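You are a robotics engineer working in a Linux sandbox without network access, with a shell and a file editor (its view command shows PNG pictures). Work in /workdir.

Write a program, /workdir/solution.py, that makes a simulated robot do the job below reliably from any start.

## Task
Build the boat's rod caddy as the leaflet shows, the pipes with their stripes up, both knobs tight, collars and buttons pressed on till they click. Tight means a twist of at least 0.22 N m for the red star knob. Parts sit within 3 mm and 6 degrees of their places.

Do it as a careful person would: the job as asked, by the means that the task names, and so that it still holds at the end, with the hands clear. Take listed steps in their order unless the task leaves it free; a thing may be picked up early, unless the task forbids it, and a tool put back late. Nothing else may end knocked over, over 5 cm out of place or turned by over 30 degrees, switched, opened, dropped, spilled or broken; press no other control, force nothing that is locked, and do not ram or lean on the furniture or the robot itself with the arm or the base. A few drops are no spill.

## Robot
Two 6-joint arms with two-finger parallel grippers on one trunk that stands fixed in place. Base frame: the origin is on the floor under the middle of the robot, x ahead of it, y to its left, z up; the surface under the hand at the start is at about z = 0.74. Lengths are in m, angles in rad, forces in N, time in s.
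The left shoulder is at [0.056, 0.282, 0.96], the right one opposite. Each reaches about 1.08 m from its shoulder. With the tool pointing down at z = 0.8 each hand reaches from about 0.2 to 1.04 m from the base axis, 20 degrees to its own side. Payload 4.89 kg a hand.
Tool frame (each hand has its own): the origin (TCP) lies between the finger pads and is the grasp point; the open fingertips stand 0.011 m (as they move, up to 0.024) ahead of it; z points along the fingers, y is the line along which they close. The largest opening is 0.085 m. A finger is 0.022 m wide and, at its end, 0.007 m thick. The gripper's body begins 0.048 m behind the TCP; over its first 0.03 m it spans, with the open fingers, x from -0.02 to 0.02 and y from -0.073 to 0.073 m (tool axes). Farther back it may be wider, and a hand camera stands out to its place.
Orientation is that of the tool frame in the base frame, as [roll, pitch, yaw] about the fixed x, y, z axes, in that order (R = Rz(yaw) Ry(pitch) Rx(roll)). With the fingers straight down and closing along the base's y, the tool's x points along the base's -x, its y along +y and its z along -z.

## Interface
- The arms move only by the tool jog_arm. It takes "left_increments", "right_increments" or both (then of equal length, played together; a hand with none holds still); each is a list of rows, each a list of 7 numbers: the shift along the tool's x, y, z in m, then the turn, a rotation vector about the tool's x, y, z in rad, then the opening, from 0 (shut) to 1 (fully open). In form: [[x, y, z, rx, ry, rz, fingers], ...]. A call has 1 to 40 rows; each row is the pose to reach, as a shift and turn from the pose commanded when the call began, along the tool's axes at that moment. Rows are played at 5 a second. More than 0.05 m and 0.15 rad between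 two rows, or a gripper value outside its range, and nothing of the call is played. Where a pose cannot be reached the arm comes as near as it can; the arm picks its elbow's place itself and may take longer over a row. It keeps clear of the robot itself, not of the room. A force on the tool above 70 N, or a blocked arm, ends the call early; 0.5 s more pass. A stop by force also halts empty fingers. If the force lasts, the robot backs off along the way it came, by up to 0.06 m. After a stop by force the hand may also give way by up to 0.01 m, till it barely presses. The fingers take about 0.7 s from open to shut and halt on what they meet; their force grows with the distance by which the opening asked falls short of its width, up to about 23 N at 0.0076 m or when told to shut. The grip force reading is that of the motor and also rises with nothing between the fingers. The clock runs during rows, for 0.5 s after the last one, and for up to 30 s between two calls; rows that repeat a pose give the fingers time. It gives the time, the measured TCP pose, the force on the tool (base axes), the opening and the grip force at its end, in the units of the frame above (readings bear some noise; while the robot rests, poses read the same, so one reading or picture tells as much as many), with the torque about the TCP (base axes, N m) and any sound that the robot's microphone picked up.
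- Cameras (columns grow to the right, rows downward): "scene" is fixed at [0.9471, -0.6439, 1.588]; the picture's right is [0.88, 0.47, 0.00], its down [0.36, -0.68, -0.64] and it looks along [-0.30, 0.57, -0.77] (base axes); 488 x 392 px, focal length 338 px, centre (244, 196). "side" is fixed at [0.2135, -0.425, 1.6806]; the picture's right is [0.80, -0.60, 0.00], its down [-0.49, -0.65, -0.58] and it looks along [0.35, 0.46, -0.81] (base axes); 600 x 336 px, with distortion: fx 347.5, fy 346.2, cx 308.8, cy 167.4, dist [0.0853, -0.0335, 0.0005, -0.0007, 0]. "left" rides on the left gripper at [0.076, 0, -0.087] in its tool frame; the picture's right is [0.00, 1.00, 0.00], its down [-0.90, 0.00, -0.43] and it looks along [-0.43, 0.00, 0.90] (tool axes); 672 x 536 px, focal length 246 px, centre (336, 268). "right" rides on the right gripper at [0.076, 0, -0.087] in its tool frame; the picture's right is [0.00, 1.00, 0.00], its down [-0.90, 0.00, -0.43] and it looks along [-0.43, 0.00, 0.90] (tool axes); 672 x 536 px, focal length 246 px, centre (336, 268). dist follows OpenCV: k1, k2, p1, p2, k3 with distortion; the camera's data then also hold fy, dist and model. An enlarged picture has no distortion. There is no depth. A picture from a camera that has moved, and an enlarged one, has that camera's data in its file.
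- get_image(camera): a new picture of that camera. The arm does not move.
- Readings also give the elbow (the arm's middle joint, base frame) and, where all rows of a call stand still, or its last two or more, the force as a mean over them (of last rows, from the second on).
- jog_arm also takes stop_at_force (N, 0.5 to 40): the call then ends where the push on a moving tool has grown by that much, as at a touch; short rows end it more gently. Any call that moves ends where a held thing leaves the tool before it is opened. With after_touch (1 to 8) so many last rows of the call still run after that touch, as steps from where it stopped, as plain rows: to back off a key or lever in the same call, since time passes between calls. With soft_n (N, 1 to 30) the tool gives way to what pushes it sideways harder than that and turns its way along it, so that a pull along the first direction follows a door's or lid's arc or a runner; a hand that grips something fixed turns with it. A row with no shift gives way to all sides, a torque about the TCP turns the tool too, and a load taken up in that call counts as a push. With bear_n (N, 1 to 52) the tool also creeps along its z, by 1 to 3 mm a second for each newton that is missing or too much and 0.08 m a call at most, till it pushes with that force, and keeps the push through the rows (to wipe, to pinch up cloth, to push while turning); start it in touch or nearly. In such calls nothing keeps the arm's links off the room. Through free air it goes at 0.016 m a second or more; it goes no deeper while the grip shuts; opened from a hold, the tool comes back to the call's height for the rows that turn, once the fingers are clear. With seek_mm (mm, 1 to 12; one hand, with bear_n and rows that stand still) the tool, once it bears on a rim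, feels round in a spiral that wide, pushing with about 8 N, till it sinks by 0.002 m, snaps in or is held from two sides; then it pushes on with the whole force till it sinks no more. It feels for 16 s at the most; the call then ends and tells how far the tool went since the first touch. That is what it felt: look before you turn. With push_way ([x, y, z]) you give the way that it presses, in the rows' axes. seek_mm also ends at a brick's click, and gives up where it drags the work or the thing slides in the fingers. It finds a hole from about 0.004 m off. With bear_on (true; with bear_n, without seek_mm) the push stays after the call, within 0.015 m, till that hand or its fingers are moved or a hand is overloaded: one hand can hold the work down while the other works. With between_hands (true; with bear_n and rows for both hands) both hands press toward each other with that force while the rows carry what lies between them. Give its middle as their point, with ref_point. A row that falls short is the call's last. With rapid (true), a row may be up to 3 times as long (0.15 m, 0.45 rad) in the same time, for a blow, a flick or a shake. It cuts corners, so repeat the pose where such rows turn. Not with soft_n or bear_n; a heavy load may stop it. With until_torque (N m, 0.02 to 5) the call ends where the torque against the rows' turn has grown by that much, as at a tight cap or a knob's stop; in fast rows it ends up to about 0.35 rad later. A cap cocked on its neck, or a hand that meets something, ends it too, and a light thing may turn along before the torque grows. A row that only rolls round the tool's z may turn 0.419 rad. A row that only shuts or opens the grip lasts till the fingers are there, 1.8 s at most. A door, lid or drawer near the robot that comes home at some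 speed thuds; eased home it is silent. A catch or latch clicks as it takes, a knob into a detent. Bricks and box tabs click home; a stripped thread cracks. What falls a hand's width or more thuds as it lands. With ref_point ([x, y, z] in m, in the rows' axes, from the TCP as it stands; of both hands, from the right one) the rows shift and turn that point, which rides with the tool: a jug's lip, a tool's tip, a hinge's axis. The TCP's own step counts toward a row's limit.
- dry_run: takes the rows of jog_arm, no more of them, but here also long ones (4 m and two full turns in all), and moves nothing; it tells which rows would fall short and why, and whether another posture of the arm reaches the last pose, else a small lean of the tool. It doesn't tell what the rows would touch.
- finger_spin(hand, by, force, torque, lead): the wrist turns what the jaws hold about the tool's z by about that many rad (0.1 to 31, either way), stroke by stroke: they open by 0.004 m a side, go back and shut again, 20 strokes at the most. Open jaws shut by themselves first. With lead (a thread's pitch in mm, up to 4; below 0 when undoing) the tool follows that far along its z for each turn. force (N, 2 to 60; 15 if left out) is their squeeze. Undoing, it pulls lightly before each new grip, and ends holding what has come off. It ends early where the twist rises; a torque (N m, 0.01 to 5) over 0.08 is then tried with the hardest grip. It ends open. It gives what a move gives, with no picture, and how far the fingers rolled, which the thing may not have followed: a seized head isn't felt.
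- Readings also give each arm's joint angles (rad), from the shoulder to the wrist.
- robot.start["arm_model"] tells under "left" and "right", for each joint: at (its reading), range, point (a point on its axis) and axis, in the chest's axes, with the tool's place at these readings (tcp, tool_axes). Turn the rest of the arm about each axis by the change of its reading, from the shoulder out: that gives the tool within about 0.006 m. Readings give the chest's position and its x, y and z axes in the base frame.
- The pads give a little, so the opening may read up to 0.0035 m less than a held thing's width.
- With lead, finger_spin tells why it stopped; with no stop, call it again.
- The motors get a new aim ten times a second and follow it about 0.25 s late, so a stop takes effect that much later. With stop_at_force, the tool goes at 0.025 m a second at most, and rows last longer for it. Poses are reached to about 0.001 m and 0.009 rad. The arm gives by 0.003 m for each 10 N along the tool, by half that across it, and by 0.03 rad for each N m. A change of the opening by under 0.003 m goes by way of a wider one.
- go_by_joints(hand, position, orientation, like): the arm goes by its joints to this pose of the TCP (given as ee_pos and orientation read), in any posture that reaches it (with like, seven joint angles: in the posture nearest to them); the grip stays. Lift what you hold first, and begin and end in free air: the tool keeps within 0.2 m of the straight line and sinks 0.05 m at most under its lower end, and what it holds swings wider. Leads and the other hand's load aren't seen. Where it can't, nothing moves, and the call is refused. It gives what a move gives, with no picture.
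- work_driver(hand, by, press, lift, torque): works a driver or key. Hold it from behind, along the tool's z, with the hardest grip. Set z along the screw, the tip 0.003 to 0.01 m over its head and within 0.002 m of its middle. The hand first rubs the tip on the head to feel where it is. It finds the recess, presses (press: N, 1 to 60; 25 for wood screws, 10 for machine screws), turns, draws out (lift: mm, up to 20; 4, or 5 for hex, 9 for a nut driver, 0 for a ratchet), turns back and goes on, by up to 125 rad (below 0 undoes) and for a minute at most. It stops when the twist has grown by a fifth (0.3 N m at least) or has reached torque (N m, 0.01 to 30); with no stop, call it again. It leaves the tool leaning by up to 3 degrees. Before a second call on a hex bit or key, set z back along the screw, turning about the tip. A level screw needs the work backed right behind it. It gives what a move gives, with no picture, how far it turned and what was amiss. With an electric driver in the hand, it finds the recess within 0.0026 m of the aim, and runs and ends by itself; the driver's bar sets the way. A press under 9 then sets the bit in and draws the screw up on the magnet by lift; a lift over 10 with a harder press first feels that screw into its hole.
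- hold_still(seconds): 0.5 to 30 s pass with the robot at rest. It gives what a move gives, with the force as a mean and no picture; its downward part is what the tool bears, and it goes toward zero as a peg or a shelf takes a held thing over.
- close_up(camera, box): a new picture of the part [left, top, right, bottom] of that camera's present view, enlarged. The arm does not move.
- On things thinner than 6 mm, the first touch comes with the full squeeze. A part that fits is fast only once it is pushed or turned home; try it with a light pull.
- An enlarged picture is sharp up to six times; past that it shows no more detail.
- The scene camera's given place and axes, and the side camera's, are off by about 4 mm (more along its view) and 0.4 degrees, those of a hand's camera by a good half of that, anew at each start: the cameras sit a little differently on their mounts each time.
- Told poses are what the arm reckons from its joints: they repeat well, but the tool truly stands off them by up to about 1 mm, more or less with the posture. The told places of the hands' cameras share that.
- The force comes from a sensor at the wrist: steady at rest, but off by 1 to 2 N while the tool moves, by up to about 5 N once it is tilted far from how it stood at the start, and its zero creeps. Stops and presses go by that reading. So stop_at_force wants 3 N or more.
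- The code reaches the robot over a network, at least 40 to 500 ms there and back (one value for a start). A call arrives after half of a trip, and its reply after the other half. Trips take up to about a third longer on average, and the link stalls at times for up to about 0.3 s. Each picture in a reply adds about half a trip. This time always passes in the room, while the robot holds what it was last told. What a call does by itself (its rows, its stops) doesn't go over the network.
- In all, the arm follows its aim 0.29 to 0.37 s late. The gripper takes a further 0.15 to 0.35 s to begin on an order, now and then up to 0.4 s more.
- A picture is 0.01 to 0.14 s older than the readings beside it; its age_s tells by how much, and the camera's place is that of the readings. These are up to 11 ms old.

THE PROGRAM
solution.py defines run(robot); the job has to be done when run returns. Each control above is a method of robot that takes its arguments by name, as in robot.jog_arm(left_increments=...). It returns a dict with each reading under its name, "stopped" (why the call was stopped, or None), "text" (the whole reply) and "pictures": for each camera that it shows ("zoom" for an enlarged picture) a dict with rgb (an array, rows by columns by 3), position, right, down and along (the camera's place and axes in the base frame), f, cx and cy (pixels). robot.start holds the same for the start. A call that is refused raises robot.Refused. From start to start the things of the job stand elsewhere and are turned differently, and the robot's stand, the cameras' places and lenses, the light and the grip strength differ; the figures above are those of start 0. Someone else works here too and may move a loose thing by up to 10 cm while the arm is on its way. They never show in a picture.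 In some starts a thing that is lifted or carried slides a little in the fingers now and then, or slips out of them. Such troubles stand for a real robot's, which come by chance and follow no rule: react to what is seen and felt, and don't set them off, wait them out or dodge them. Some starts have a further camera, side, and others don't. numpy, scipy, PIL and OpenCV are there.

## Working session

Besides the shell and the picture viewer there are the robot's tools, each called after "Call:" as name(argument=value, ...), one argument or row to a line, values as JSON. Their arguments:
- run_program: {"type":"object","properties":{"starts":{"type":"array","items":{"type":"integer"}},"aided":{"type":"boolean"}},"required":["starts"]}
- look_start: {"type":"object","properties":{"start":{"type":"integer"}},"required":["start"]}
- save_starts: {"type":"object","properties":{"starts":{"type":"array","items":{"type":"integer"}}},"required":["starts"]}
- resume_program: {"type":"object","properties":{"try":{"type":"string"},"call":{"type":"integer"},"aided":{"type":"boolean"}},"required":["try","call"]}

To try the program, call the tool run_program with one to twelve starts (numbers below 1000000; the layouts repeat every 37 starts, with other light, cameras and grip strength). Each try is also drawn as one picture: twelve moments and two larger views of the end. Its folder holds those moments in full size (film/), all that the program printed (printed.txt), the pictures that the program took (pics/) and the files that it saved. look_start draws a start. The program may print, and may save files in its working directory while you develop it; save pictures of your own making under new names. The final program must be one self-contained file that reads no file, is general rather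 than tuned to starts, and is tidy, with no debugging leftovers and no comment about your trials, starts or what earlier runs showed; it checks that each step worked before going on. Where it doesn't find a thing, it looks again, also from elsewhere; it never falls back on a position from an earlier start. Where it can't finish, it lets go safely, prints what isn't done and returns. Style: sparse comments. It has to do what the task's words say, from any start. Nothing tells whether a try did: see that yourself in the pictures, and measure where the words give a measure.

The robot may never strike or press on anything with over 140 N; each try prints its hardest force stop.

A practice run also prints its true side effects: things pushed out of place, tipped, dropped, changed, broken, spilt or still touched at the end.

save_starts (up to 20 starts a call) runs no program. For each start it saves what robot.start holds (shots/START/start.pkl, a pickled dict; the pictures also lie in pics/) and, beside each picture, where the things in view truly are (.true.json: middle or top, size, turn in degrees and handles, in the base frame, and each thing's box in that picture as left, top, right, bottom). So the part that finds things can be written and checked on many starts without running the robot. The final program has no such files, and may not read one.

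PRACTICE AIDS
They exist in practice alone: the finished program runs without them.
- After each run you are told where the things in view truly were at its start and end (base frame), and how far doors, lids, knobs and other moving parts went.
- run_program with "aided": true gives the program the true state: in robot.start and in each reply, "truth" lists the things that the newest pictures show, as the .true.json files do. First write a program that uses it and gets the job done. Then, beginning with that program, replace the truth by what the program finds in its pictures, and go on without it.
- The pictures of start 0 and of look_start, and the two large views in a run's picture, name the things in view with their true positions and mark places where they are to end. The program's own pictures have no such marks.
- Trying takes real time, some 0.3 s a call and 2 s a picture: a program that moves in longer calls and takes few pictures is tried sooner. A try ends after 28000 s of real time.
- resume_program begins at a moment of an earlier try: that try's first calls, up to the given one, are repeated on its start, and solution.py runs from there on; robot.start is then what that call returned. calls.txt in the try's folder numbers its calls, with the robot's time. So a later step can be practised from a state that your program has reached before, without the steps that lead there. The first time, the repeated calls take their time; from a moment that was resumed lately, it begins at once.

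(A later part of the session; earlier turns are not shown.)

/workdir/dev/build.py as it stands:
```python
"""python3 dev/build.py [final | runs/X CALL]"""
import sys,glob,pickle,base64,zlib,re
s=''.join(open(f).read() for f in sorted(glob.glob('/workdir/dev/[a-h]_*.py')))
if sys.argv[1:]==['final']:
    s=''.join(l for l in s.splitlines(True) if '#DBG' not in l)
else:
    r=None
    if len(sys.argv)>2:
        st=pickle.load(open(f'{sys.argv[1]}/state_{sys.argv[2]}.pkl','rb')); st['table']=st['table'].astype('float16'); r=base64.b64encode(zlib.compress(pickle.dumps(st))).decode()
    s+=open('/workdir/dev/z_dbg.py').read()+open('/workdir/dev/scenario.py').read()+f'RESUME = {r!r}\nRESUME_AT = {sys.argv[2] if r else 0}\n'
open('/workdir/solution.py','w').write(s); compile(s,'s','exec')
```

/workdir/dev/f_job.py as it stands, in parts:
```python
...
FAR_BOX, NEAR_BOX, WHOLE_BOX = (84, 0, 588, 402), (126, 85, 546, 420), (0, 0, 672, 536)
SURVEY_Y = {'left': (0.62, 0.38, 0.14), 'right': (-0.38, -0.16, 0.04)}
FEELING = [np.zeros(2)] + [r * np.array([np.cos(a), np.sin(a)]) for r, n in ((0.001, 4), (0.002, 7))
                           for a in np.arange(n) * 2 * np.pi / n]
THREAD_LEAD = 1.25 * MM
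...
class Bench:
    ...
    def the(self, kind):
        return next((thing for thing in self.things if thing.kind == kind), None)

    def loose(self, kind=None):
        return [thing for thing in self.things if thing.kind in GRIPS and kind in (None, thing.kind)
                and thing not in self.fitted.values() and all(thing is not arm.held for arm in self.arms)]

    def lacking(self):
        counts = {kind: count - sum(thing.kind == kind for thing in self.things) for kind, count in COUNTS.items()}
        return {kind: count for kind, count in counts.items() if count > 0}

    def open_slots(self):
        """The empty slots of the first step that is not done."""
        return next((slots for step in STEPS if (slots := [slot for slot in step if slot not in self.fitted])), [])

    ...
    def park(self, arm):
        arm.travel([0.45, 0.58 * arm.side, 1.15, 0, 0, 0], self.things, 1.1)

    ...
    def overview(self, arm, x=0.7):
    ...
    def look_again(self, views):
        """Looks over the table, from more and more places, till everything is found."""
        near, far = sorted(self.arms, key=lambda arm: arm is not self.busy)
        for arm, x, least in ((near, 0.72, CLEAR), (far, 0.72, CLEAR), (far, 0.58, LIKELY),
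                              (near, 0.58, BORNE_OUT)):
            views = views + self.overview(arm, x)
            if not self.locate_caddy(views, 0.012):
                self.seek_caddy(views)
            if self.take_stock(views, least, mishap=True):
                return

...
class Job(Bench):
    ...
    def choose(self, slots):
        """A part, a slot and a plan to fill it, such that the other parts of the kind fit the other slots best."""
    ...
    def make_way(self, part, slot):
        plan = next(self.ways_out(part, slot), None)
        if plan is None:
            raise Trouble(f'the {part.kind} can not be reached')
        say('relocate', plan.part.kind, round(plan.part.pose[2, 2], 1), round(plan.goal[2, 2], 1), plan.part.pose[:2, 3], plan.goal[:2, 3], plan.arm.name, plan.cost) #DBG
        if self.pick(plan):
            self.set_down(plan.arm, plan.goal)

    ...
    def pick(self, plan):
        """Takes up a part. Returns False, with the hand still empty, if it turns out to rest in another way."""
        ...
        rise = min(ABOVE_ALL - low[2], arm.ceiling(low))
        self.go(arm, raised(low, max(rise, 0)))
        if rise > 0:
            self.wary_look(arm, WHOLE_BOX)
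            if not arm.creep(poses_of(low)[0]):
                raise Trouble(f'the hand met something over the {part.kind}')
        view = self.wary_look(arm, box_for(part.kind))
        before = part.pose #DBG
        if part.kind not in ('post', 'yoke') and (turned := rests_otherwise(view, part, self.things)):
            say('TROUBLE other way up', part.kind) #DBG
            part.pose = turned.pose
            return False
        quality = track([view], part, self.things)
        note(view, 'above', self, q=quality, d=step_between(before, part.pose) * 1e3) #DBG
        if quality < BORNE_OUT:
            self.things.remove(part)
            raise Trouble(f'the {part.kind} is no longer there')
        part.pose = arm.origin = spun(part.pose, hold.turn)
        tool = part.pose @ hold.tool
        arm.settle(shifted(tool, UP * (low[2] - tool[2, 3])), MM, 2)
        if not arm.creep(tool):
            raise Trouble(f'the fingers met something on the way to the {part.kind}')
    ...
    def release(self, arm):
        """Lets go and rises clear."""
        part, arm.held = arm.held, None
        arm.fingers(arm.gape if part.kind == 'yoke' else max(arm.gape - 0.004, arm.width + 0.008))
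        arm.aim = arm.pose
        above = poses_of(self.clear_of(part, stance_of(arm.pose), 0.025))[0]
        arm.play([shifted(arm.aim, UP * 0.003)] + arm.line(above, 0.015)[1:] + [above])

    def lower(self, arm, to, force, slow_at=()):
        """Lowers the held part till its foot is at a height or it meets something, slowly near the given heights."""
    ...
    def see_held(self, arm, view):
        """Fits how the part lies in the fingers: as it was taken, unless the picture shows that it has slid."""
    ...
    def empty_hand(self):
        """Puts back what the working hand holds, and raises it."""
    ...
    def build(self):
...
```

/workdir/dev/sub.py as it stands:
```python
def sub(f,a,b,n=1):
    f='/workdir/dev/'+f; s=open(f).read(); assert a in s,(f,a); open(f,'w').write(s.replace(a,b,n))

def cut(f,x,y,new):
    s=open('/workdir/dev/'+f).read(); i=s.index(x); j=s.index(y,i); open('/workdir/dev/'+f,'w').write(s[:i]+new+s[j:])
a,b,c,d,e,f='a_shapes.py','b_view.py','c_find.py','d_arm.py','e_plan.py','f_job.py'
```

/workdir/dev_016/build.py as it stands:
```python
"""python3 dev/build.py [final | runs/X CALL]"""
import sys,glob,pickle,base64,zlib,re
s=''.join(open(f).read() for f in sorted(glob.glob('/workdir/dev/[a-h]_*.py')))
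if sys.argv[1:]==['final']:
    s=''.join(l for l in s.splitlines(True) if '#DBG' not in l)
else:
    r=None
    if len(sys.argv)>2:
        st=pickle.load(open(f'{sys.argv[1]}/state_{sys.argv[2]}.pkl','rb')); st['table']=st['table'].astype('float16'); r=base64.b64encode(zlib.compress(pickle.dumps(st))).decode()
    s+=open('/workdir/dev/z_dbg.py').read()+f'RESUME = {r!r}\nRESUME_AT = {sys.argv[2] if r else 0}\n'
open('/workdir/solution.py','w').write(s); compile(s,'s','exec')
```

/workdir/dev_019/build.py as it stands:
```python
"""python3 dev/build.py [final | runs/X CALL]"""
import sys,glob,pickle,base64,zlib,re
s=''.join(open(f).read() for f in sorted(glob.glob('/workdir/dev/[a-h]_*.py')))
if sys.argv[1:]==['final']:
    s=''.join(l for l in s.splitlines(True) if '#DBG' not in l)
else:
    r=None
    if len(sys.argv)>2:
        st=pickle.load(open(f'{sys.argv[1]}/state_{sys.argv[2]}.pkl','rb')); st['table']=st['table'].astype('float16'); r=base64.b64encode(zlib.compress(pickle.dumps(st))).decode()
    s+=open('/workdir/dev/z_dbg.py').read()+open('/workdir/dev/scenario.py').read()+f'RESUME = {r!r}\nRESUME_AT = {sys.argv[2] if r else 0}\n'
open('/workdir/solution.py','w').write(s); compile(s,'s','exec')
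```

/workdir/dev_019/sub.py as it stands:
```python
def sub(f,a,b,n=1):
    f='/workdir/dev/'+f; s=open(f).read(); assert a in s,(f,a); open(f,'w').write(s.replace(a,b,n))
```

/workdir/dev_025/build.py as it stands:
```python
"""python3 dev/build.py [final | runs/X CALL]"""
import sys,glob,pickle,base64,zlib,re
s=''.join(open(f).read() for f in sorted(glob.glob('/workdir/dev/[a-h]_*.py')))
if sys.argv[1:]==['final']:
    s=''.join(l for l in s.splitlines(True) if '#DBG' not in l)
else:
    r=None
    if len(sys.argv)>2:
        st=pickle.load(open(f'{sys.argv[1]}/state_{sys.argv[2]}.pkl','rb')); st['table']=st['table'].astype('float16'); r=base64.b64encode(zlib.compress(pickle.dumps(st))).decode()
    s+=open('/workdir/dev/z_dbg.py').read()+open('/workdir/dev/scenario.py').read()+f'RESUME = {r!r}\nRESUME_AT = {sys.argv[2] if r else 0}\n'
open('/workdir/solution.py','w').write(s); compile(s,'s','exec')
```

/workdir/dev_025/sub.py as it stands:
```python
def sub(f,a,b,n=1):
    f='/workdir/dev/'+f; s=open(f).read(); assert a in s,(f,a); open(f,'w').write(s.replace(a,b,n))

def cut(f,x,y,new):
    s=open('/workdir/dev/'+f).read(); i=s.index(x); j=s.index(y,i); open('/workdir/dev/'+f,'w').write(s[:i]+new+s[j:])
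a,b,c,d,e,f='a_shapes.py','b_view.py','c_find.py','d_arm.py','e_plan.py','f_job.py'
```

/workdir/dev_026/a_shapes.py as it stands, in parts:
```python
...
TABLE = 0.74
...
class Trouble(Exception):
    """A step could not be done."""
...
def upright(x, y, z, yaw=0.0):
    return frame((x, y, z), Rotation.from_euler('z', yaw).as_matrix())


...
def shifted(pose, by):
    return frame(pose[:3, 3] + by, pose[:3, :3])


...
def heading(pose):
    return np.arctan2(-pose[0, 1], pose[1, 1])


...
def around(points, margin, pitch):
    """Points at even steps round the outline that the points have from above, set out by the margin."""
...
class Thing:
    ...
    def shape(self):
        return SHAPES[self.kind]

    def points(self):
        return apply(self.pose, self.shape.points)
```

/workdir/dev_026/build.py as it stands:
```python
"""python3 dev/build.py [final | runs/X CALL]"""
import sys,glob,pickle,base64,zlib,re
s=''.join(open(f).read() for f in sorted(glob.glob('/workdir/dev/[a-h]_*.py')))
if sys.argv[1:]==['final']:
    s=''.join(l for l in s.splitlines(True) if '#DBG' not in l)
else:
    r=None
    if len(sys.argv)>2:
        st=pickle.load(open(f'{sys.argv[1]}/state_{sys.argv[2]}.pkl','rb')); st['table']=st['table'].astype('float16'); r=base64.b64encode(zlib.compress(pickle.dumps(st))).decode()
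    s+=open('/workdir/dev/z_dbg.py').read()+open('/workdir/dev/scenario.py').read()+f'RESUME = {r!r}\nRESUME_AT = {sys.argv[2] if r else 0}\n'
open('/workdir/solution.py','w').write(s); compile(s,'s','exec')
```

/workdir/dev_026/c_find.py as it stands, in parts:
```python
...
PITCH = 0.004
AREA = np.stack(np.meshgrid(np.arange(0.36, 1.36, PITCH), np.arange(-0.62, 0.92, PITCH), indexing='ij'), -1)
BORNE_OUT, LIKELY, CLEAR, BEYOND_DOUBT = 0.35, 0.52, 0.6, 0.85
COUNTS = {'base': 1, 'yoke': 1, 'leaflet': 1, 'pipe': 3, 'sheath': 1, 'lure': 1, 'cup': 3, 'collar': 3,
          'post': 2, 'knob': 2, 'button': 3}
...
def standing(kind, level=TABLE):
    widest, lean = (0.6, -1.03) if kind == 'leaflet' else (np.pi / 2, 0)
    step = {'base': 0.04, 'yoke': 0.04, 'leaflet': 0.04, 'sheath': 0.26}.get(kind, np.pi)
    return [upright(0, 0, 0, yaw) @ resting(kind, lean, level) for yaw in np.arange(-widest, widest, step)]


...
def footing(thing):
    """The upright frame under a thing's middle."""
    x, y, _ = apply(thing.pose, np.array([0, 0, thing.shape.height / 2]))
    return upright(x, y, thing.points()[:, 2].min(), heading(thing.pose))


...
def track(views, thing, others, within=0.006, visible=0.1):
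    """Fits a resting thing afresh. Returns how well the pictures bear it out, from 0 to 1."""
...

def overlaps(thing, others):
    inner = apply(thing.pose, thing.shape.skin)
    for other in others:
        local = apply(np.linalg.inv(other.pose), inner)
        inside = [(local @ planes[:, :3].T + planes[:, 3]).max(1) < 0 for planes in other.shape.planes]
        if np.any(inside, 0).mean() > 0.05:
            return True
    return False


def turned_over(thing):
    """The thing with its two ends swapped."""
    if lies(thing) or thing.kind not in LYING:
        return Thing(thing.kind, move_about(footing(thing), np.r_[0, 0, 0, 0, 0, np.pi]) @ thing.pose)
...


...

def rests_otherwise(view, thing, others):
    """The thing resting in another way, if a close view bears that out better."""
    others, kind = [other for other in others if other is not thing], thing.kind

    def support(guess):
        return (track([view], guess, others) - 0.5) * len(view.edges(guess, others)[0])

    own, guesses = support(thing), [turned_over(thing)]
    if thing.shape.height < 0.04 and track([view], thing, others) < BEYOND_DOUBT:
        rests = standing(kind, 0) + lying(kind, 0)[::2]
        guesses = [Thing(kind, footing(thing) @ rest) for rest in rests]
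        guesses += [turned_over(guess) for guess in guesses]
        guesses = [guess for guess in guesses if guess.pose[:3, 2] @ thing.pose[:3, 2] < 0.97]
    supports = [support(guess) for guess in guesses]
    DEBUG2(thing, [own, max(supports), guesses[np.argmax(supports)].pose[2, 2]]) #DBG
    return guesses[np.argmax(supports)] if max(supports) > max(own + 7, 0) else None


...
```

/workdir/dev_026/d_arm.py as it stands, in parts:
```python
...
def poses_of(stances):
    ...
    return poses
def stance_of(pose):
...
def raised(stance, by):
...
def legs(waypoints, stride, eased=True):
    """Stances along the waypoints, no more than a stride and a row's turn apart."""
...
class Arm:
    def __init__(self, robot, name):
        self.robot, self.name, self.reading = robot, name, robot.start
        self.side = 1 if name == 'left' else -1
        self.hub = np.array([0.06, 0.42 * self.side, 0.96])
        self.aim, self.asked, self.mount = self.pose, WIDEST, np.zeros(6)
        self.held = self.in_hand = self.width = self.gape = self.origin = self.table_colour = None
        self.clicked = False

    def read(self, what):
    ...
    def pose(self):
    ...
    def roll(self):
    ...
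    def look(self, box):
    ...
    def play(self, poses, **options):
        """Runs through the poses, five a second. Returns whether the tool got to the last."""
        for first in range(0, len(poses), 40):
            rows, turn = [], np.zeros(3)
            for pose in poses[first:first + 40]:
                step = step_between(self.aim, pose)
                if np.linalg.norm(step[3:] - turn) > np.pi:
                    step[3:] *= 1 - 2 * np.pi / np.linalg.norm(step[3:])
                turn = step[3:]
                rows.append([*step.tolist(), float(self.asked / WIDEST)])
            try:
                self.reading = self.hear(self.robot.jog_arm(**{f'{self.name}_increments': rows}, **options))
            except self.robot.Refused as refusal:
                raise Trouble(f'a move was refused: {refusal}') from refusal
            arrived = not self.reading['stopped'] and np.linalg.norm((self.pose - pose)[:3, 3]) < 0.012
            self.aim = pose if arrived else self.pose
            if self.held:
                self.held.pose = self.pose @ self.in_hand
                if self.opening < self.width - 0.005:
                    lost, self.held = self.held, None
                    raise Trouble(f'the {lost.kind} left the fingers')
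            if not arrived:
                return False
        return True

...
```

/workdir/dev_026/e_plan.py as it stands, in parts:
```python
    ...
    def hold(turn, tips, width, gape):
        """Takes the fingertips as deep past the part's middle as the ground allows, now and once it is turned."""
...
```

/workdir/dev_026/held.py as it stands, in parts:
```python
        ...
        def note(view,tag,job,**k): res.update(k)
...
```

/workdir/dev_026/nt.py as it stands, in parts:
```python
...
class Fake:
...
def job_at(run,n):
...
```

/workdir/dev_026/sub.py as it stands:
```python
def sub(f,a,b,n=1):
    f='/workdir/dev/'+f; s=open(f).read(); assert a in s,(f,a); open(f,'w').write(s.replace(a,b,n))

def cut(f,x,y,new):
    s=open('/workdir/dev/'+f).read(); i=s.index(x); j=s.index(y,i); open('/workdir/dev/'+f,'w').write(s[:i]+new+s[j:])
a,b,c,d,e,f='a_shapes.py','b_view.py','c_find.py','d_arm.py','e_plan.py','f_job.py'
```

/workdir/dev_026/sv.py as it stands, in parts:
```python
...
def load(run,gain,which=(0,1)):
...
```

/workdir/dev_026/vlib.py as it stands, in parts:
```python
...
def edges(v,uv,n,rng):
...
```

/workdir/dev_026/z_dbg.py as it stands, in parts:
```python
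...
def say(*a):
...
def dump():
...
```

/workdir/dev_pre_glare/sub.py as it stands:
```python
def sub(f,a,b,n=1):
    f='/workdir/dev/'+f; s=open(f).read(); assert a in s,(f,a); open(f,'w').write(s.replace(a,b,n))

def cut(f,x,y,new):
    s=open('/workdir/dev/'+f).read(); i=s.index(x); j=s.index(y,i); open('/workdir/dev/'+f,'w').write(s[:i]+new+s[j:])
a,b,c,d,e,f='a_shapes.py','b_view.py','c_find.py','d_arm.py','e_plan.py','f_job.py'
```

View /workdir/m.png

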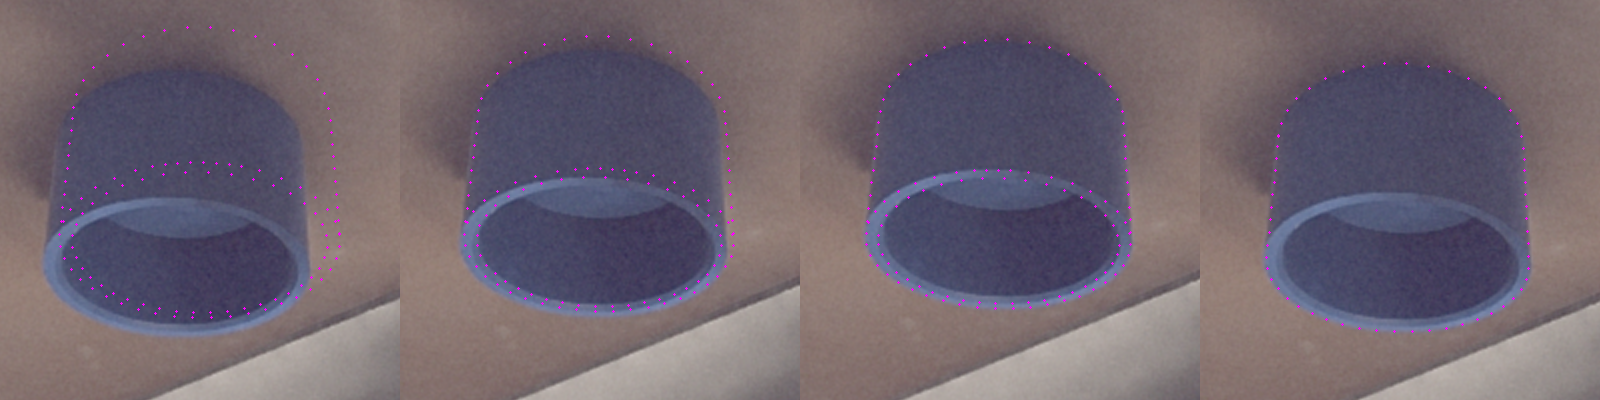

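```bash
cd /workdir && cat > /tmp/e.py <<'E'
exec(open('/workdir/dev/sub.py').read())
sub(c,"def overlaps(thing, others):",'''def pinpoint(view, thing, others):
    """Like `track` in one close view, casting wider while the fit is in doubt."""
    best = -1, thing.pose
    for within in (0.006, 0.013, 0.006):
        quality = track([view], thing, others, within)
        if quality > best[0]:
            best = quality, thing.pose
        if quality > 0.7:
            break
    quality, thing.pose = best
    return quality


def overlaps(thing, others):''')
cut(f,"        if part.kind not in ('post', 'yoke') and (turned","        note(view, 'above'","""        quality = pinpoint(view, part, self.things)
        if part.kind not in ('post', 'yoke') and (turned := rests_otherwise(view, part, self.things, quality)):
            say('TROUBLE other way up', part.kind) #DBG
            part.pose = turned.pose
            return False
""")
cut(c,"def rests_otherwise(","        rests = standing(kind, 0)",'''def rests_otherwise(view, thing, others, quality):
    """The thing resting in another way, if a close view bears that out better than the given quality."""
    others, kind = [other for other in others if other is not thing], thing.kind

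    def support(guess, quality):
        return (quality - 0.5) * len(view.edges(guess, others)[0])

    own, guesses = support(thing, quality), [turned_over(thing)]
    if thing.shape.height < 0.04 and quality < BEYOND_DOUBT:
''')
sub(c,"supports = [support(guess) for guess in guesses]","supports = [support(guess, track([view], guess, others)) for guess in guesses]")
sub(f,"""        if plan is None:
            raise Trouble(f'the {part.kind} can not be reached')""","""        if plan is None:
            self.things.remove(part)
            raise Trouble(f'the {part.kind} can not be reached')""")
E
python3 /tmp/e.py; for s in 86 112; do grep -B3 -h "left the tool" runs/026_start$s/trace.txt | cut -c1-230 | head -9; grep -h "== yoke" runs/026_start$s/log.txt; done; awk '{n=substr($1,2)+0} n>=380 && n<=482' runs/026_start86/log.txt | grep -v "settled" | cut -c1-150
```

```text
176 t448.2 jog_arm l {'stop_at_force': 6} n10 [ 0.    0.   44.51  0.    0.    0.   58.  ] -> [833.  229.2 764.3] F[0.2, -0.6, -0.4] M[0.1, 0.01, -0.01] w0.0588 g0.0 
177 t449.9 jog_arm l  n2 [0. 0. 0. 0. 0. 0. 0.] -> [833.  229.2 764.4] F[0.2, -0.2, -0.2] M[-0.1, -0.01, -0.05] w0.0371 g44.1 
178 t451.4 jog_arm l {'stop_at_force': 15} n4 [  0.   0. -13.   0.   0.   0.   0.] -> [832.7 228.8 778. ] F[0.2, -0.3, -2.5] M[0.09, 0.01, 0.0] w0.0371 g44.0 
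179 t456.2 jog_arm l  n19 [ 112.62  -22.89 -149.86    0.     -0.      0.01    0.  ] -> [721.4 206.4 928.9] F[-0.2, -0.3, -0.2] M[0.06, -0.04, 0.0] w0.0 g33.5 stopped in row 19 (left hand): the held thing left the tool; the command
--
194 t488.5 jog_arm l {'stop_at_force': 6} n10 [ 0.    0.   44.51  0.    0.   -0.   58.  ] -> [835.7 204.  764.3] F[-0.2, 0.0, -0.1] M[0.02, -0.06, 0.0] w0.0581 g0.1 
195 t490.2 jog_arm l  n2 [ 0.  0.  0.  0.  0. -0.  0.] -> [835.7 204.  764.3] F[-0.6, -0.2, 0.2] M[-0.32, -0.04, -0.08] w0.0371 g43.4 
196 t491.8 jog_arm l {'stop_at_force': 15} n4 [  0.   0. -13.   0.   0.  -0.   0.] -> [835.8 204.4 777. ] F[0.0, -0.3, -2.5] M[0.08, -0.01, -0.02] w0.0371 g43.9 
197 t494.3 jog_arm l  n15 [ 115.1   -11.35 -149.71    0.      0.     -0.11    0.  ] -> [835.7 204.1 898.6] F[-0.4, -0.2, 0.0] M[0.04, -0.08, 0.01] w0.0 g25.8 stopped in row 8 (left hand): the held thing left the tool; the commande
#170 == yoke 0 left cost 0.02 [ 0.83  0.23  0.76  0.   -0.    0.  ] [-0. -0.  0.]
#188 == yoke 0 left cost 0.02 [ 0.84  0.2   0.76 -0.1  -0.    0.  ] [-0. -0.  0.]
#206 == yoke 0 left cost 0.01 [ 0.84  0.2   0.76 -0.1  -0.    0.  ] [-0. -0.  0.]
203 t515.2 jog_arm l {'stop_at_force': 6} n10 [ 0.    0.   44.51  0.    0.    0.   58.  ] -> [877.6 229.2 764.8] F[-0.4, -1.1, -0.1] M[0.17, -0.04, 0.01] w0.0588 g0.1 
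204 t517.1 jog_arm l  n2 [0. 0. 0. 0. 0. 0. 0.] -> [877.6 229.  765.1] F[-0.3, -0.6, 2.2] M[0.12, -0.2, -0.08] w0.0371 g39.5 
205 t518.8 jog_arm l {'stop_at_force': 15} n4 [  0.   0. -13.   0.   0.   0.   0.] -> [877.6 229.5 777.3] F[-0.4, -0.7, -2.8] M[0.13, -0.04, -0.01] w0.0371 g39.5 
206 t521.5 jog_arm l  n24 [ 159.61 -120.3  -178.11   -0.     -0.      0.02    0.  ] -> [841.8 201.6 817.1] F[-0.5, -0.8, -0.8] M[0.15, -0.05, 0.01] w0.0 g29.5 stopped in row 9 (left hand): the held thing left the tool; the command
--
221 t557.8 jog_arm l {'stop_at_force': 6} n10 [ 0.    0.   44.51  0.    0.   -0.   58.  ] -> [879.3 230.2 764.6] F[-0.5, -0.8, -0.1] M[0.13, -0.07, 0.01] w0.0584 g0.1 
222 t559.7 jog_arm l  n2 [ 0.  0.  0.  0.  0. -0.  0.] -> [879.3 230.2 764.8] F[-0.6, -1.0, -0.2] M[0.34, -0.15, 0.0] w0.0371 g39.8 
223 t561.5 jog_arm l {'stop_at_force': 15} n4 [  0.   0. -13.   0.   0.  -0.   0.] -> [879.4 230.3 777.5] F[-0.4, -1.1, -2.8] M[0.18, -0.04, -0.04] w0.0371 g40.0 
224 t564.9 jog_arm l  n24 [ 161.41 -121.02 -178.26    0.     -0.      0.02    0.  ] -> [832.2 194.1 844.9] F[-0.3, -0.3, -1.3] M[0.1, -0.07, 0.01] w0.0 g20.9 stopped in row 12 (left hand): the held thing left the tool; the command
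#197 == yoke 0 left cost 0.02 [ 0.88  0.23  0.76  0.02 -0.    0.  ] [ 0. -0.  0.]
#215 == yoke 0 left cost 0.02 [ 0.88  0.23  0.76  0.02 -0.    0.  ] [-0. -0.  0.]
#233 == yoke 0 left cost 0.02 [ 0.85  0.21  0.76  0.03 -0.    0.  ] [ 0. -0.  0.]
#382    caddy q=0.84 d=[-0.44  0.72  0.26  0.    0.   -0.14]
#382    seated q=0.7 d=[ 0.47 -0.57  0.29]
#382    RESULT True True
#382 checkpoint t 906.6
#382 == sheath -80 right cost 1.74 [ 0.56 -0.01  0.83  0.4   0.14  0.  ] [1.57 0.14 0.  ]
#387    support sheath 1.0 [78.5 -0.5 -1. ]
#387    above q=0.93 d=[ 1.12  0.04  0.    0.    0.   -4.02]
#390    gripped 0.0459 42.9 [ 0.03  0.15 -0.11  0.9  -5.37  2.14]
#393    caddy q=0.92 d=[-0.38 -0.44  0.71  0.    0.    0.26]
#393       stage 0.8763
#393    held q=0.88 d=[-0.17 -0.3   0.   -0.   -0.    8.39]
#397    lowered 66.8 [-0.8  0.   0.2] [ 0.04 -0.14 -0.02] True False
#399    caddy q=0.91 d=[ 0.03 -0.09  0.65  0.    0.    0.54]
#399       stage 0.8814
#399    held q=0.88 d=[ 0.06  0.02 -0.15  0.    0.    1.85]
#403    lowered 67.3 [-1.2  0.5  0.3] [-0.05 -0.12 -0.02] True False
#407    lowered 66.9 [-0.8  0.3  0.7] [ 0.   -0.11 -0.01] True False
#409    lowered 67.0 [-0.9 -0.1  0.5] [ 0.03 -0.11 -0.02] True False
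#412    lowered 67.3 [-1.  -0.2 -0.2] [ 0.08 -0.1  -0.01] True False
#414    caddy q=0.95 d=[ 0.   -0.16  0.82  0.    0.   -0.25]
#414       stage 0.8505
#414    held q=0.85 d=[ 0.15  0.05 -0.   -0.   -0.   -6.07]
#418    lowered 66.8 [-0.7 -0.2  0.1] [ 0.05 -0.08 -0.01] True False
#422    lowered 67.1 [-0.4  0.1 -0.3] [ 0.02 -0.11 -0.01] True False
#426    lowered 67.0 [-1.1 -0.2 -0.1] [ 0.08 -0.18 -0.02] True False
#430    lowered 66.7 [-0.3  0.1 -1. ] [ 0.03 -0.21 -0.01] True False
#434    lowered 67.1 [-1.2  0.6 -0.2] [-0.01 -0.11 -0.03] True False
#438    lowered 67.0 [-1.1 -0.1  0.3] [ 0.06 -0.12 -0.01] True False
#441    lowered 66.9 [-0.9  0.3  0.5] [-0.03 -0.11 -0.02] True False
#441 TROUBLE the sheath does not go in
#445       stage 0.8827
#445    held q=0.88 d=[ 0.83 -0.2  -0.37 -0.    0.   -5.84]
#447    lowered 4.6 [-0.2  0.1  0.3] [ 0.01 -0.05  0.  ] True False
#457    caddy q=0.9 d=[ 0.28  0.05  0.87  0.    0.   -0.4 ]
#457 lacking {}
#457 checkpoint t 1034.8
#457 == sheath -80 right cost 1.74 [ 0.56 -0.02  0.83  0.4   0.14  0.  ] [1.57 0.14 0.  ]
#461    support sheath 1.0 [ 80.5  -17.85  -1.  ]
#461    above q=0.96 d=[ 0.3   0.31  0.    0.    0.   -6.  ]
#464    gripped 0.0459 43.7 [ 0.54 -0.23  0.42  1.76  1.63  1.18]
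#467    caddy q=0.92 d=[-0.47 -0.11  0.69  0.    0.    0.61]
#467       stage 0.8969
#467    held q=0.9 d=[-0.1  -0.11 -0.38 -0.    0.    3.41]
#471    lowered 66.8 [-0.8  0.5 -0.2] [-0.02 -0.15 -0.01] True False
#473    caddy q=0.93 d=[ 0.22 -0.18  0.65  0.    0.    0.02]
#473       stage 0.8763
#473    held q=0.88 d=[-0.07 -0.05  0.02 -0.   -0.   -4.86]
#475    lowered 67.1 [-0.9  0.1  0.6] [ 0.   -0.07 -0.01] True False
#478    lowered 0.9 [-0.9  0.3  2.2] [-0.01 -0.1   0.01] False False
#481    caddy q=0.92 d=[-0.02  0.35  0.72  0.    0.   -0.98]
#481    seated q=1.0 d=[ 0.48 -0.38 -0.44]
#481    RESULT True True
#481 checkpoint t 1081.8
#481 == lure -135 right cost 1.74 [0.59 0.17 0.82 0.52 0.14 0.  ] [ 1.57  0.14 -0.  ]
```

```bash
cd /workdir && awk '{n=substr($1,2)+0} n>=390 && n<=482' runs/026_start86/log.txt | grep "settled" | cut -c1-150; python3 - <<'E'
import glob,re
out=[]
for d in sorted(glob.glob('/workdir/runs/01[69]_*')+glob.glob('/workdir/runs/02[156]_*')):
    L=open(d+'/log.txt').read().split('\n'); s=''; k=None
    for l in L:
        if ' == ' in l or 'relocate' in l: k=l.split()[2]
        if k=='yoke' and 'gripped' in l: s+=' g'+l.split()[3]
        if k=='yoke' and 'left the' in l: s+='X'
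    other=[l.split()[3] for l in L if 'left the fingers' in l and 'yoke' not in l]
    out.append(d[-11:].replace('start','').strip('/_')+s+(' '+','.join(other) if other else ''))
print(' | '.join(out))
E
```

```text
#396    settled [0.26 1.19 0.11 7.02 3.5  6.28]
#402    settled [-0.24 -0.38 -0.1  -2.02 -0.57 -0.03]
#406    settled [-0.26  0.42  0.4  -2.01 -0.39 -0.01]
#408    settled [ 0.15 -0.48 -0.1  -2.01 -0.39 -0.01]
#411    settled [ 0.34 -0.08  0.   -2.01 -0.39 -0.01]
#417    settled [-0.17  0.33  0.32 -2.01  0.42  3.29]
#421    settled [-0.   -0.12  0.52  7.    3.54  3.77]
#425    settled [-0.58  0.31 -0.52 -4.97  5.58 -5.97]
#429    settled [ 0.59 -0.05  0.01 -2.05 -5.51 -6.57]
#433    settled [ 0.16  0.49  0.6  -2.03 -6.51  2.29]
#437    settled [ 0.25 -0.04  0.4  -0.02 -1.57  3.01]
#440    settled [ 0.16  0.17  0.3  -0.02 -1.57  3.01]
#470    settled [-0.04  0.18 -0.37 -0.   -0.41 -4.78]
#474    settled [-0.22 -0.31  0.05 -0.    0.58 -0.53]
#477    settled [-0.02 -0.31 -0.2  -0.    0.58 -0.53]
016_1 g37.9 | 016_2 g43.9 | 016_3 g20.7 | 016_5 g36.3 | 019_10 g28.4 | 019_11 g23.5 post,collar | 019_12 g25.4 | 019_13 g30.5 button | 019_14 g32.7 collar | 019_15 g44.9 | 019_16 g43.0 | 019_4 g38.6 | 019_6 g35.9 | 019_7 g21.5 | 019_8 g30.0 | 019_9 g26.4 | 021_14 g32.7 collar | 021_41 g31.4 collar | 021_43 g40.4 | 021_44 g33.8 lure | 021_45 g40.1 | 021_46 g21.8 | 021_47 g40.3 | 021_48 g27.9 knob,sheath,collar | 021_49 g41.0 | 021_51 g43.3 | 021_52 | 021_53 g44.2 | 025_52 g24.5 | 025_74 g21.4 | 025_75 g25.7 pipe | 025_76 g21.4 | 025_77 g38.2 | 025_78 g33.1 | 025_79 | 025_87 g34.6 | 025_89 g40.8 | 025_91 g43.1 | 025_92 g40.1 cup | 025_93 g32.5 | 26_111 g35.8 | 26_112 g39.5X g39.8X g39.0 | 026_79 g34.9 pipe | 026_80 | 026_81 g28.0 pipe,pipe | 026_82 g23.4 | 026_83 g30.1 |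 026_84 g28.7 | 026_85 g35.0 | 026_86 g44.1X g43.4X g42.6 pipe | 026_88 g39.1 | 026_90 g41.7
```

```bash
cd /workdir && cat > dev/scenario.py <<'E'
def scenario(job):
    slot = job.open_slots()[0]
    for k, stride in enumerate([0.026, 0.048, 0.013] * 5):
        try:
            part, slot, plan = job.choose([slot])
            arm = plan.arm
            job.pick(plan)
            a = stance_of(arm.pose); b = raised(a, 0.035); c = b + [-0.0, -0.06, 0, 0, 0, 0]; d = raised(c, 0.03)
            arm.aim = arm.pose
            way = [a, b, c, d, raised(b, 0.03), raised(b, .09), b, a]
            arm.play(list(poses_of(legs(way, stride))))
            before = arm.in_hand
            job.see_held(arm, arm.look(WHOLE_BOX))
            job.lower(arm, TABLE - 0.005, 3); job.release(arm); part.pose = upright(*part.pose[:2, 3], TABLE, heading(part.pose))
            say('EXP ok', stride)
        except Trouble as t:
            say('EXP', t, stride)
            job.empty_hand(); job.look_again([job.busy.look(WHOLE_BOX)])
    raise Trouble('end')
E
python3 dev/build.py runs/026_start112 197
```

```text
(no output)
```

Call:
resume_program(
  try="runs/026_start112",
  call=197,
)

```text
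start 112: the program ran to its end; ended at 1041 s after 225 calls; force stops 0; side effects: none; picture: runs/027_start112/film.png
truly, at the start (base frame, m): blue butt cup middle [0.871, -0.198, 0.754], turned 101.0 degrees; white rod pipe middle [0.697, 0.404, 0.822], turned -1.0 degrees; blue butt cup middle [0.792, -0.319, 0.754], turned 105.0 degrees; white rod pipe middle [0.686, 0.478, 0.822], turned 130.0 degrees; blue butt cup middle [0.678, -0.324, 0.754], turned 6.0 degrees; white rod pipe middle [0.763, 0.423, 0.822], turned 55.0 degrees; black post middle [0.628, 0.028, 0.782], turned -175.0 degrees; black post middle [0.611, -0.116, 0.782], turned -26.0 degrees; holed yoke board middle [0.878, 0.216, 0.746], turned -89.0 degrees; green pliers sheath middle [0.636, -0.235, 0.78], turned -172.0 degrees; orange lure cup middle [0.793, -0.234, 0.776], turned 105.0 degrees; flared collar middle [0.627, 0.383, 0.753], turned -1.0 degrees; yellow leash button middle [0.614, 0.274, 0.749], turned 43.0 degrees; flared collar middle [0.825, 0.543, 0.753], turned -69.0 degrees; yellow leash button middle [0.813, 0.192, 0.749], turned 40.0 degrees; flared collar middle [0.597, 0.504, 0.753], turned 165.0 degrees
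truly, at the end (base frame, m): blue butt cup middle [0.72, 0.142, 0.764], turned 176.0 degrees; white rod pipe middle [0.697, 0.404, 0.822], turned -1.0 degrees; blue butt cup middle [0.72, 0.216, 0.764], turned 90.0 degrees; white rod pipe middle [0.686, 0.478, 0.822], turned 130.0 degrees; blue butt cup middle [0.72, 0.067, 0.764], turned 67.0 degrees; white rod pipe middle [0.763, 0.423, 0.822], turned 55.0 degrees; black post middle [0.72, 0.291, 0.804], turned -175.0 degrees; black post middle [0.72, -0.109, 0.804], turned -11.0 degrees; holed yoke board middle [0.881, 0.178, 0.746], turned -88.0 degrees; green pliers sheath middle [0.636, -0.235, 0.78], turned -172.0 degrees; orange lure cup middle [0.793, -0.234, 0.776], turned 105.0 degrees; flared collar middle [0.627, 0.383, 0.753], turned -1.0 degrees; yellow leash button middle [0.677, 0.179, 0.772], turned -33.0 degrees; flared collar middle [0.825, 0.543, 0.753], turned -69.0 degrees; yellow leash button middle [0.677, 0.029, 0.771], turned 40.0 degrees; flared collar middle [0.597, 0.504, 0.753], turned 165.0 degrees
Stopped: end
Traceback (most recent call last):
  File "solution.py", line 1707, in run
    job.build()
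    ~~~~~~~~~^^
  File "solution.py", line 1648, in build
    scenario(self) #DBG
    ~~~~~~~~^^^^^^
  File "solution.py", line 1779, in scenario
    raise Trouble('end')
<run_path>.Trouble: end
Not done: yoke at +0 mm, knob at +200 mm, knob at -200 mm, sheath at -80 mm, lure at -135 mm, pipe at +125 mm, pipe at +50 mm, pipe at -25 mm, collar at +125 mm, collar at +50 mm, collar at -25 mm
```

```bash
cd /workdir && d=$(ls -d runs/027*); grep -h "EXP\|held q\|gripped" $d/log.txt | cut -c1-120; grep "left the tool" $d/trace.txt | cut -c1-220
```

```text
#204    gripped 0.0371 38.8 [ 0.28 -0.2  -0.41  0.59 -5.   -0.78]
#206 EXP the yoke left the fingers 0.026
#223    gripped 0.0371 38.6 [ 0.94 -0.35 -0.11 -4.59 -4.   -0.25]
#225 EXP the yoke left the fingers 0.048
#241    gripped 0.0371 39.3 [-0.41  0.21 -0.81  1.6   4.   -2.16]
#244    held q=0.99 d=[ 0.55  1.32  0.53 -0.    0.   -1.67]
#247 EXP ok 0.013
#254    gripped 0.0371 39.8 [-0.05  0.31 -0.61 -0.59 -5.    2.6 ]
#257    held q=0.95 d=[0.2  1.1  0.21 0.   0.   1.56]
#260 EXP ok 0.026
#267    gripped 0.0371 39.1 [-0.21  0.04 -0.11 -3.59  0.   -0.78]
#270    held q=0.98 d=[ 0.2   1.    0.12 -0.    0.    4.65]
#273 EXP ok 0.048
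#280    gripped 0.0371 39.2 [ 0.38 -0.63 -0.51  0.59 -2.    1.91]
#282 EXP the yoke left the fingers 0.013
#298    gripped 0.0 21.8 [-0.07 -0.07 -0.    1.59  2.    2.36]
#298 EXP the yoke is not well in the fingers 0.026
#315    gripped 0.0 32.0 [ 0.09 -0.15  0.1  -5.59  2.   -1.63]
#315 EXP the yoke is not well in the fingers 0.048
#328 EXP the yoke is no longer there 0.013
#344    gripped 0.0371 40.1 [-0.45 -0.31  0.19 -1.59 -2.   -0.52]
#347    held q=0.98 d=[ 0.62  1.    0.31 -0.    0.    2.39]
#350 EXP ok 0.026
#357    gripped 0.0371 39.5 [ 0.11 -0.52 -0.21 -1.59  2.01 -6.5 ]
#360    held q=1.0 d=[-0.04  1.13  0.65  0.   -0.    0.32]
#363 EXP ok 0.048
#370    gripped 0.0371 39.7 [-0.11  0.11 -0.11  1.59  2.    1.02]
#373    held q=0.96 d=[-0.08  1.31  0.33  0.   -0.    1.62]
#376 EXP ok 0.013
#383    gripped 0.0371 39.8 [ 0.53 -0.16 -0.01  0.59 -5.   -0.18]
#386    held q=0.98 d=[-0.44  0.98  0.14 -0.   -0.    1.54]
#389 EXP ok 0.026
#396    gripped 0.0371 38.7 [-0.48  0.02 -0.01  0.59 -3.   -0.64]
#399    held q=0.95 d=[ 0.27  1.07  0.3  -0.    0.    1.53]
#402 EXP ok 0.048
#409    gripped 0.0371 39.4 [ 0.32 -0.15  0.19  1.59  2.    1.85]
#412    held q=0.98 d=[-0.6   1.42  0.4   0.   -0.    0.8 ]
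#415 EXP ok 0.013
206 t521.7 jog_arm l  n27 [ 0.  0.  0.  0. -0.  0.  0.] -> [878.  185.4 812.1] F[-0.4, -1.0, -0.6] M[0.15, -0.08, 0.02] w0.0 g32.1 stopped in row 9 (left hand): the held thing left the tool; the commanded pose is now the
225 t566.1 jog_arm l  n19 [-0.  0.  0. -0.  0.  0.  0.] -> [877.8 196.3 841.8] F[-0.2, 0.1, -0.7] M[0.05, -0.02, 0.0] w0.0 g27.7 stopped in row 11 (left hand): the held thing left the tool; the commanded pose is now the 
282 t704.3 jog_arm l  n39 [ 0.  0.  0.  0. -0.  0.  0.] -> [882.4 184.3 777.6] F[-0.6, -0.5, -0.3] M[0.07, -0.08, 0.02] w0.0 g31.5 stopped in row 3 (left hand): the held thing left the tool; the commanded pose is now the
```

```bash
cd /workdir && echo "def scenario(job): pass" > dev/scenario.py && cat > /tmp/e.py <<'E'
exec(open('/workdir/dev/sub.py').read())
sub(d,"self.held = self.in_hand = self.width = self.gape = self.origin = self.table_colour = None","self.held = self.lost = self.in_hand = self.width = self.gape = self.origin = self.table_colour = None")
sub(d,"""                    lost, self.held = self.held, None
                    raise Trouble(f'the {lost.kind} left the fingers')""","""                    self.lost, self.held = self.held, None
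                    raise Trouble(f'the {self.lost.kind} left the fingers')""")
sub(f,"""        near, far = sorted(self.arms, key=lambda arm: arm is not self.busy)
""","""        near, far = sorted(self.arms, key=lambda arm: arm is not self.busy)
        self.things = [thing for thing in self.things if thing is not near.lost]
""")
sub(f,"""((0.001, 4), (0.002, 7))
                           for a in np.arange(n) * 2 * np.pi / n]""","""((0.001, 8), (0.002, 10))
                           for a in np.arange(n) * 6 * np.pi / n]""")
E
python3 /tmp/e.py
cat > /tmp/a.py <<'E'
exec(open('/workdir/dev/nt.py').read())
seen={}
for d in sorted(glob.glob('/workdir/runs/02[156]_*'))+sorted(glob.glob('/workdir/runs/020_*'))+sorted(glob.glob('/workdir/runs/01[69]_*')):
    r=os.path.basename(d); k=int(r.split('start')[1])%37
    if k in seen: continue
    j=job_at(r,0)
    if not j.lacking(): seen[k]=j
print(sorted(seen))
from scipy.spatial import cKDTree
def outline(t):
    p=t.points(); p=p[p[:,2]<TABLE+.09] if t.kind!='leaflet' else p
    return around(t.points(),0,0.003)
for k,j in sorted(seen.items()):
    O=[outline(t) for t in j.things]; g={'pp':9,'pb':9,'pl':9}
    for i,t in enumerate(j.things):
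        if t.kind in('base','yoke','leaflet'): continue
        for m,u in enumerate(j.things):
            if m!=i:
                key='pl' if u.kind=='leaflet' else 'pb' if u.kind in('base','yoke') else 'pp'
                g[key]=min(g[key],cKDTree(O[m]).query(O[i])[0].min())
    b=j.the('base').pose; P=np.array([t.pose[:2,3] for t in j.loose() if t.kind!='yoke']); ins=AREA[j.table>0]
    print(k,b[:2,3].round(2),'yoke',(j.the('yoke').pose-b)[:2,3].round(2),'leaf',(footing(j.the('leaflet'))-b)[:2,3].round(2),'gaps',{a:int(v*1e3) for a,v in g.items()},'x',(P[:,0].min()-b[0,3]).round(2),(P[:,0].max()-b[0,3]).round(2),'y',(P[:,1].min()-b[1,3]).round(2),(P[:,1].max()-b[1,3]).round(2),'reach',np.linalg.norm(P,axis=1).max().round(2))
pickle.dump({k:([(t.kind,t.pose) for t in j.things],j.table) for k,j in seen.items()},open('/workdir/dev/layouts.pkl','wb'))
E
python3 /tmp/a.py
```

```text
[0, 1, 2, 3, 4, 5, 6, 7, 8, 9, 10, 11, 12, 13, 14, 15, 16, 17, 18, 19]
0 [0.72 0.04] yoke [0.12 0.  ] leaf [0.35 0.07] gaps {'pp': 45, 'pb': 22, 'pl': 47} x -0.15 0.2 y -0.46 0.45 reach 0.96
1 [0.72 0.09] yoke [0.16 0.12] leaf [0.32 0.06] gaps {'pp': 25, 'pb': 24, 'pl': 137} x -0.16 0.15 y -0.42 0.45 reach 0.99
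2 [0.82 0.14] yoke [0.16 0.  ] leaf [0.35 0.02] gaps {'pp': 37, 'pb': 16, 'pl': 115} x -0.18 0.18 y -0.38 0.5 reach 1.1
3 [0.72 0.19] yoke [0.13 0.01] leaf [ 0.32 -0.08] gaps {'pp': 27, 'pb': 27, 'pl': 63} x -0.14 0.17 y -0.49 0.47 reach 1.02
4 [0.72 0.14] yoke [0.12 0.  ] leaf [0.33 0.09] gaps {'pp': 25, 'pb': 23, 'pl': 38} x -0.16 0.2 y -0.46 0.42 reach 1.06
5 [0.72 0.09] yoke [0.12 0.02] leaf [0.31 0.08] gaps {'pp': 24, 'pb': 14, 'pl': 121} x -0.17 0.21 y -0.49 0.44 reach 0.99
6 [0.82 0.14] yoke [0.13 0.01] leaf [0.27 0.06] gaps {'pp': 37, 'pb': 29, 'pl': 35} x -0.13 0.23 y -0.43 0.46 reach 1.11
7 [0.72 0.04] yoke [ 0.12 -0.  ] leaf [0.25 0.  ] gaps {'pp': 19, 'pb': 25, 'pl': 88} x -0.17 0.14 y -0.45 0.37 reach 0.9
8 [0.77 0.09] yoke [0.12 0.02] leaf [0.33 0.01] gaps {'pp': 29, 'pb': 23, 'pl': 32} x -0.15 0.2 y -0.5 0.46 reach 1.01
9 [0.72 0.14] yoke [0.12 0.01] leaf [ 0.32 -0.08] gaps {'pp': 37, 'pb': 28, 'pl': 33} x -0.14 0.26 y -0.52 0.51 reach 1.04
10 [0.77 0.14] yoke [ 0.12 -0.  ] leaf [0.35 0.04] gaps {'pp': 31, 'pb': 23, 'pl': 23} x -0.15 0.2 y -0.44 0.46 reach 0.98
11 [0.82 0.19] yoke [ 0.12 -0.  ] leaf [ 0.34 -0.11] gaps {'pp': 30, 'pb': 26, 'pl': 63} x -0.15 0.21 y -0.48 0.47 reach 1.12
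12 [0.72 0.19] yoke [0.11 0.02] leaf [ 0.31 -0.08] gaps {'pp': 31, 'pb': 22, 'pl': 37} x -0.16 0.24 y -0.44 0.42 reach 1.07
13 [0.72 0.24] yoke [0.12 0.01] leaf [0.33 0.04] gaps {'pp': 21, 'pb': 21, 'pl': 87} x -0.16 0.23 y -0.45 0.47 reach 1.11
14 [0.72 0.14] yoke [ 0.12 -0.  ] leaf [ 0.35 -0.05] gaps {'pp': 40, 'pb': 31, 'pl': 31} x -0.13 0.21 y -0.49 0.47 reach 1.01
15 [0.82 0.14] yoke [0.12 0.01] leaf [0.32 0.07] gaps {'pp': 28, 'pb': 22, 'pl': 39} x -0.17 0.19 y -0.48 0.47 reach 1.14
16 [0.72 0.09] yoke [ 0.15 -0.01] leaf [0.3  0.09] gaps {'pp': 24, 'pb': 33, 'pl': 32} x -0.16 0.19 y -0.42 0.51 reach 0.96
17 [0.72 0.24] yoke [ 0.14 -0.01] leaf [0.33 0.06] gaps {'pp': 31, 'pb': 32, 'pl': 158} x -0.17 0.18 y -0.49 0.42 reach 1.12
18 [0.77 0.09] yoke [0.12 0.  ] leaf [ 0.35 -0.04] gaps {'pp': 33, 'pb': 25, 'pl': 34} x -0.15 0.2 y -0.44 0.44 reach 1.03
19 [0.72 0.19] yoke [0.11 0.06] leaf [ 0.28 -0.08] gaps {'pp': 20, 'pb': 24, 'pl': 78} x -0.17 0.19 y -0.45 0.46 reach 1.06
```

```bash
cd /workdir && cat > dev/synth.py <<'E'
"""python3 dev/synth.py FROM TO STEP: planner on synthetic layouts"""
import sys; A=[int(x) for x in sys.argv[1:]]; sys.argv=sys.argv[:1]
exec(open('/workdir/dev/nt.py').read())
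import time
from scipy.spatial import cKDTree
LAY=pickle.load(open('/workdir/dev/layouts.pkl','rb'))
def gap_ok(t,things,table,g=(.019,.014,.023)):
    o=around(t.points(),0,0.004); i=((t.pose[:2,3]-AREA[0,0])/PITCH).round().astype(int)
    if (i<0).any() or (i>=table.shape).any() or table[tuple(i)]<.03 or np.linalg.norm(t.pose[:2,3])>1.14: return False
    for u in things:
        if u is t: continue
        q=ConvexHull(u.points()[:,:2]).equations
        if (o@q[:,:2].T+q[:,2]).max(1).min()<(g[2] if u.kind=='leaflet' else g[1] if u.kind in('base','yoke') else g[0]): return False
    return True
def layout(seed):
    R=np.random.default_rng(seed); T,table=LAY[seed%20]; T=[Thing(*t) for t in T if t[0] in('base','yoke','leaflet')]
    d=np.array([R.choice([.72,.77,.82]),R.choice([.04,.09,.14,.19,.24])])-T[0].pose[:2,3]; k=(d/PITCH).round().astype(int)
    table=np.roll(table,k,(0,1))
    for t in T: t.pose=shifted(t.pose,[*(k*PITCH),0])
    b=T[0].pose[:2,3]
    for kind,n in COUNTS.items():
        for _ in range(n*(kind not in('base','yoke','leaflet'))):
            while True:
                side=1 if kind in('pipe','collar','button') else -1
                y=R.uniform(-.5,.5) if kind=='knob' or R.random()<.15 else side*R.uniform(-.1,.5)
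                t=Thing(kind,upright(b[0]+R.uniform(-.17,.25),b[1]+y,TABLE,R.uniform(0,6.28)))
                if gap_ok(t,T,table): T.append(t); break
    return T,table,R
class SimArm(Arm):
    def play(self,poses,**o):
        if len(poses)==0: return True
        self.aim=poses[-1]; n=self.name
        self.reading={n+'_ee_pos':self.aim[:3,3],n+'_orientation':Rotation.from_matrix(self.aim[:3,:3]).as_euler('xyz'),n+'_grip_width':self.asked or self.w,'stopped':None,n+'_grasp_force':0,n+'_wrist_force':0,n+'_moment':0}
        if self.held: self.held.pose=self.pose@self.in_hand
        self.clicked=True
        return True
    def look(self,box): return None
pinpoint=lambda *a:1; rests_otherwise=lambda *a:None; refine=lambda *a:1
class SimJob(Job):
    def survey(self): pass
    def wary_look(self,*a): return None
    def see_held(self,*a): pass
    def locate_caddy(self,*a): return True
    def is_seated(self,*a): return True
    def screw(self,*a): return True
    def look_again(self,v):
        self.overview(self.busy,.72); self.things=list(self.all)
    def pick(self,plan):
        plan.arm.w=plan.hold.width
        if self.R.random()<.08 and plan.part.kind!='yoke':
            old=plan.part.pose
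            for _ in range(30):
                a=self.R.uniform(0,6.28); plan.part.pose=shifted(old,self.R.uniform(.04,.1)*np.array([np.cos(a),np.sin(a),0]))
                if gap_ok(plan.part,self.things,self.table,(.012,.012,.02)) and plan.part.pose[0,3]<1.08: return False
            plan.part.pose=old
        return super().pick(plan)
def make(seed):
    job=SimJob(Fake()); job.arms=[SimArm(Fake(),h) for h in('left','right')]
    for a in job.arms:
        a.play([poses_of([.45,.58*a.side,1.15,0,0,0])[0]]); a.table_colour=1
    job.things,job.table,job.R=layout(seed); job.all=list(job.things); job.busy=job.arms[1]
    return job
ev=[]
def say(*a):
    if a[0] in('TROUBLE','relocate'): ev.append(a[1] if a[0]=='relocate' else '!'+str(a[1]))
scenario=checkpoint=lambda j:0
for seed in range(*A) if A else ():
    job=make(seed); ev.clear(); t0=time.time(); res='ok'
    try: job.build(); job.park(job.busy)
    except Trouble as t:
        k=job.open_slots()[0].kind; job.things=job.all; res=f'FAIL {t} base {job.the("base").pose[:2,3]} '+str([p.pose[:2,3].round(3).tolist() for p in job.loose(k)])
    if res=='ok' and job.open_slots(): res='FAIL loops'
    if res!='ok' or any(e[0]=='!' for e in ev) or len(ev)>4: print(seed,res,ev[:8],'%.0fs'%(time.time()-t0),flush=True)
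print('done',A)
E
export OMP_NUM_THREADS=1 OPENBLAS_NUM_THREADS=1; (timeout 560 python3 dev/synth.py 0 40 2 & timeout 560 python3 dev/synth.py 1 40 2; wait)
```

```text
5 ok ['post', 'knob', 'lure', 'cup', 'knob'] 23s
26 ok ['cup', 'pipe', 'pipe', 'sheath', 'knob'] 19s
done [1, 40, 2]
done [0, 40, 2]
```

```bash
cd /workdir && export OMP_NUM_THREADS=1 OPENBLAS_NUM_THREADS=1; (python3 dev/synth.py 40 240 2 > /tmp/s0.txt 2>&1 & python3 dev/synth.py 41 240 2 > /tmp/s1.txt 2>&1; wait); cat /tmp/s0.txt /tmp/s1.txt
```

```text
Still running in the background as job /tmp/bash_jobs.1000/33a63fdf3136 (pid 8361).
```

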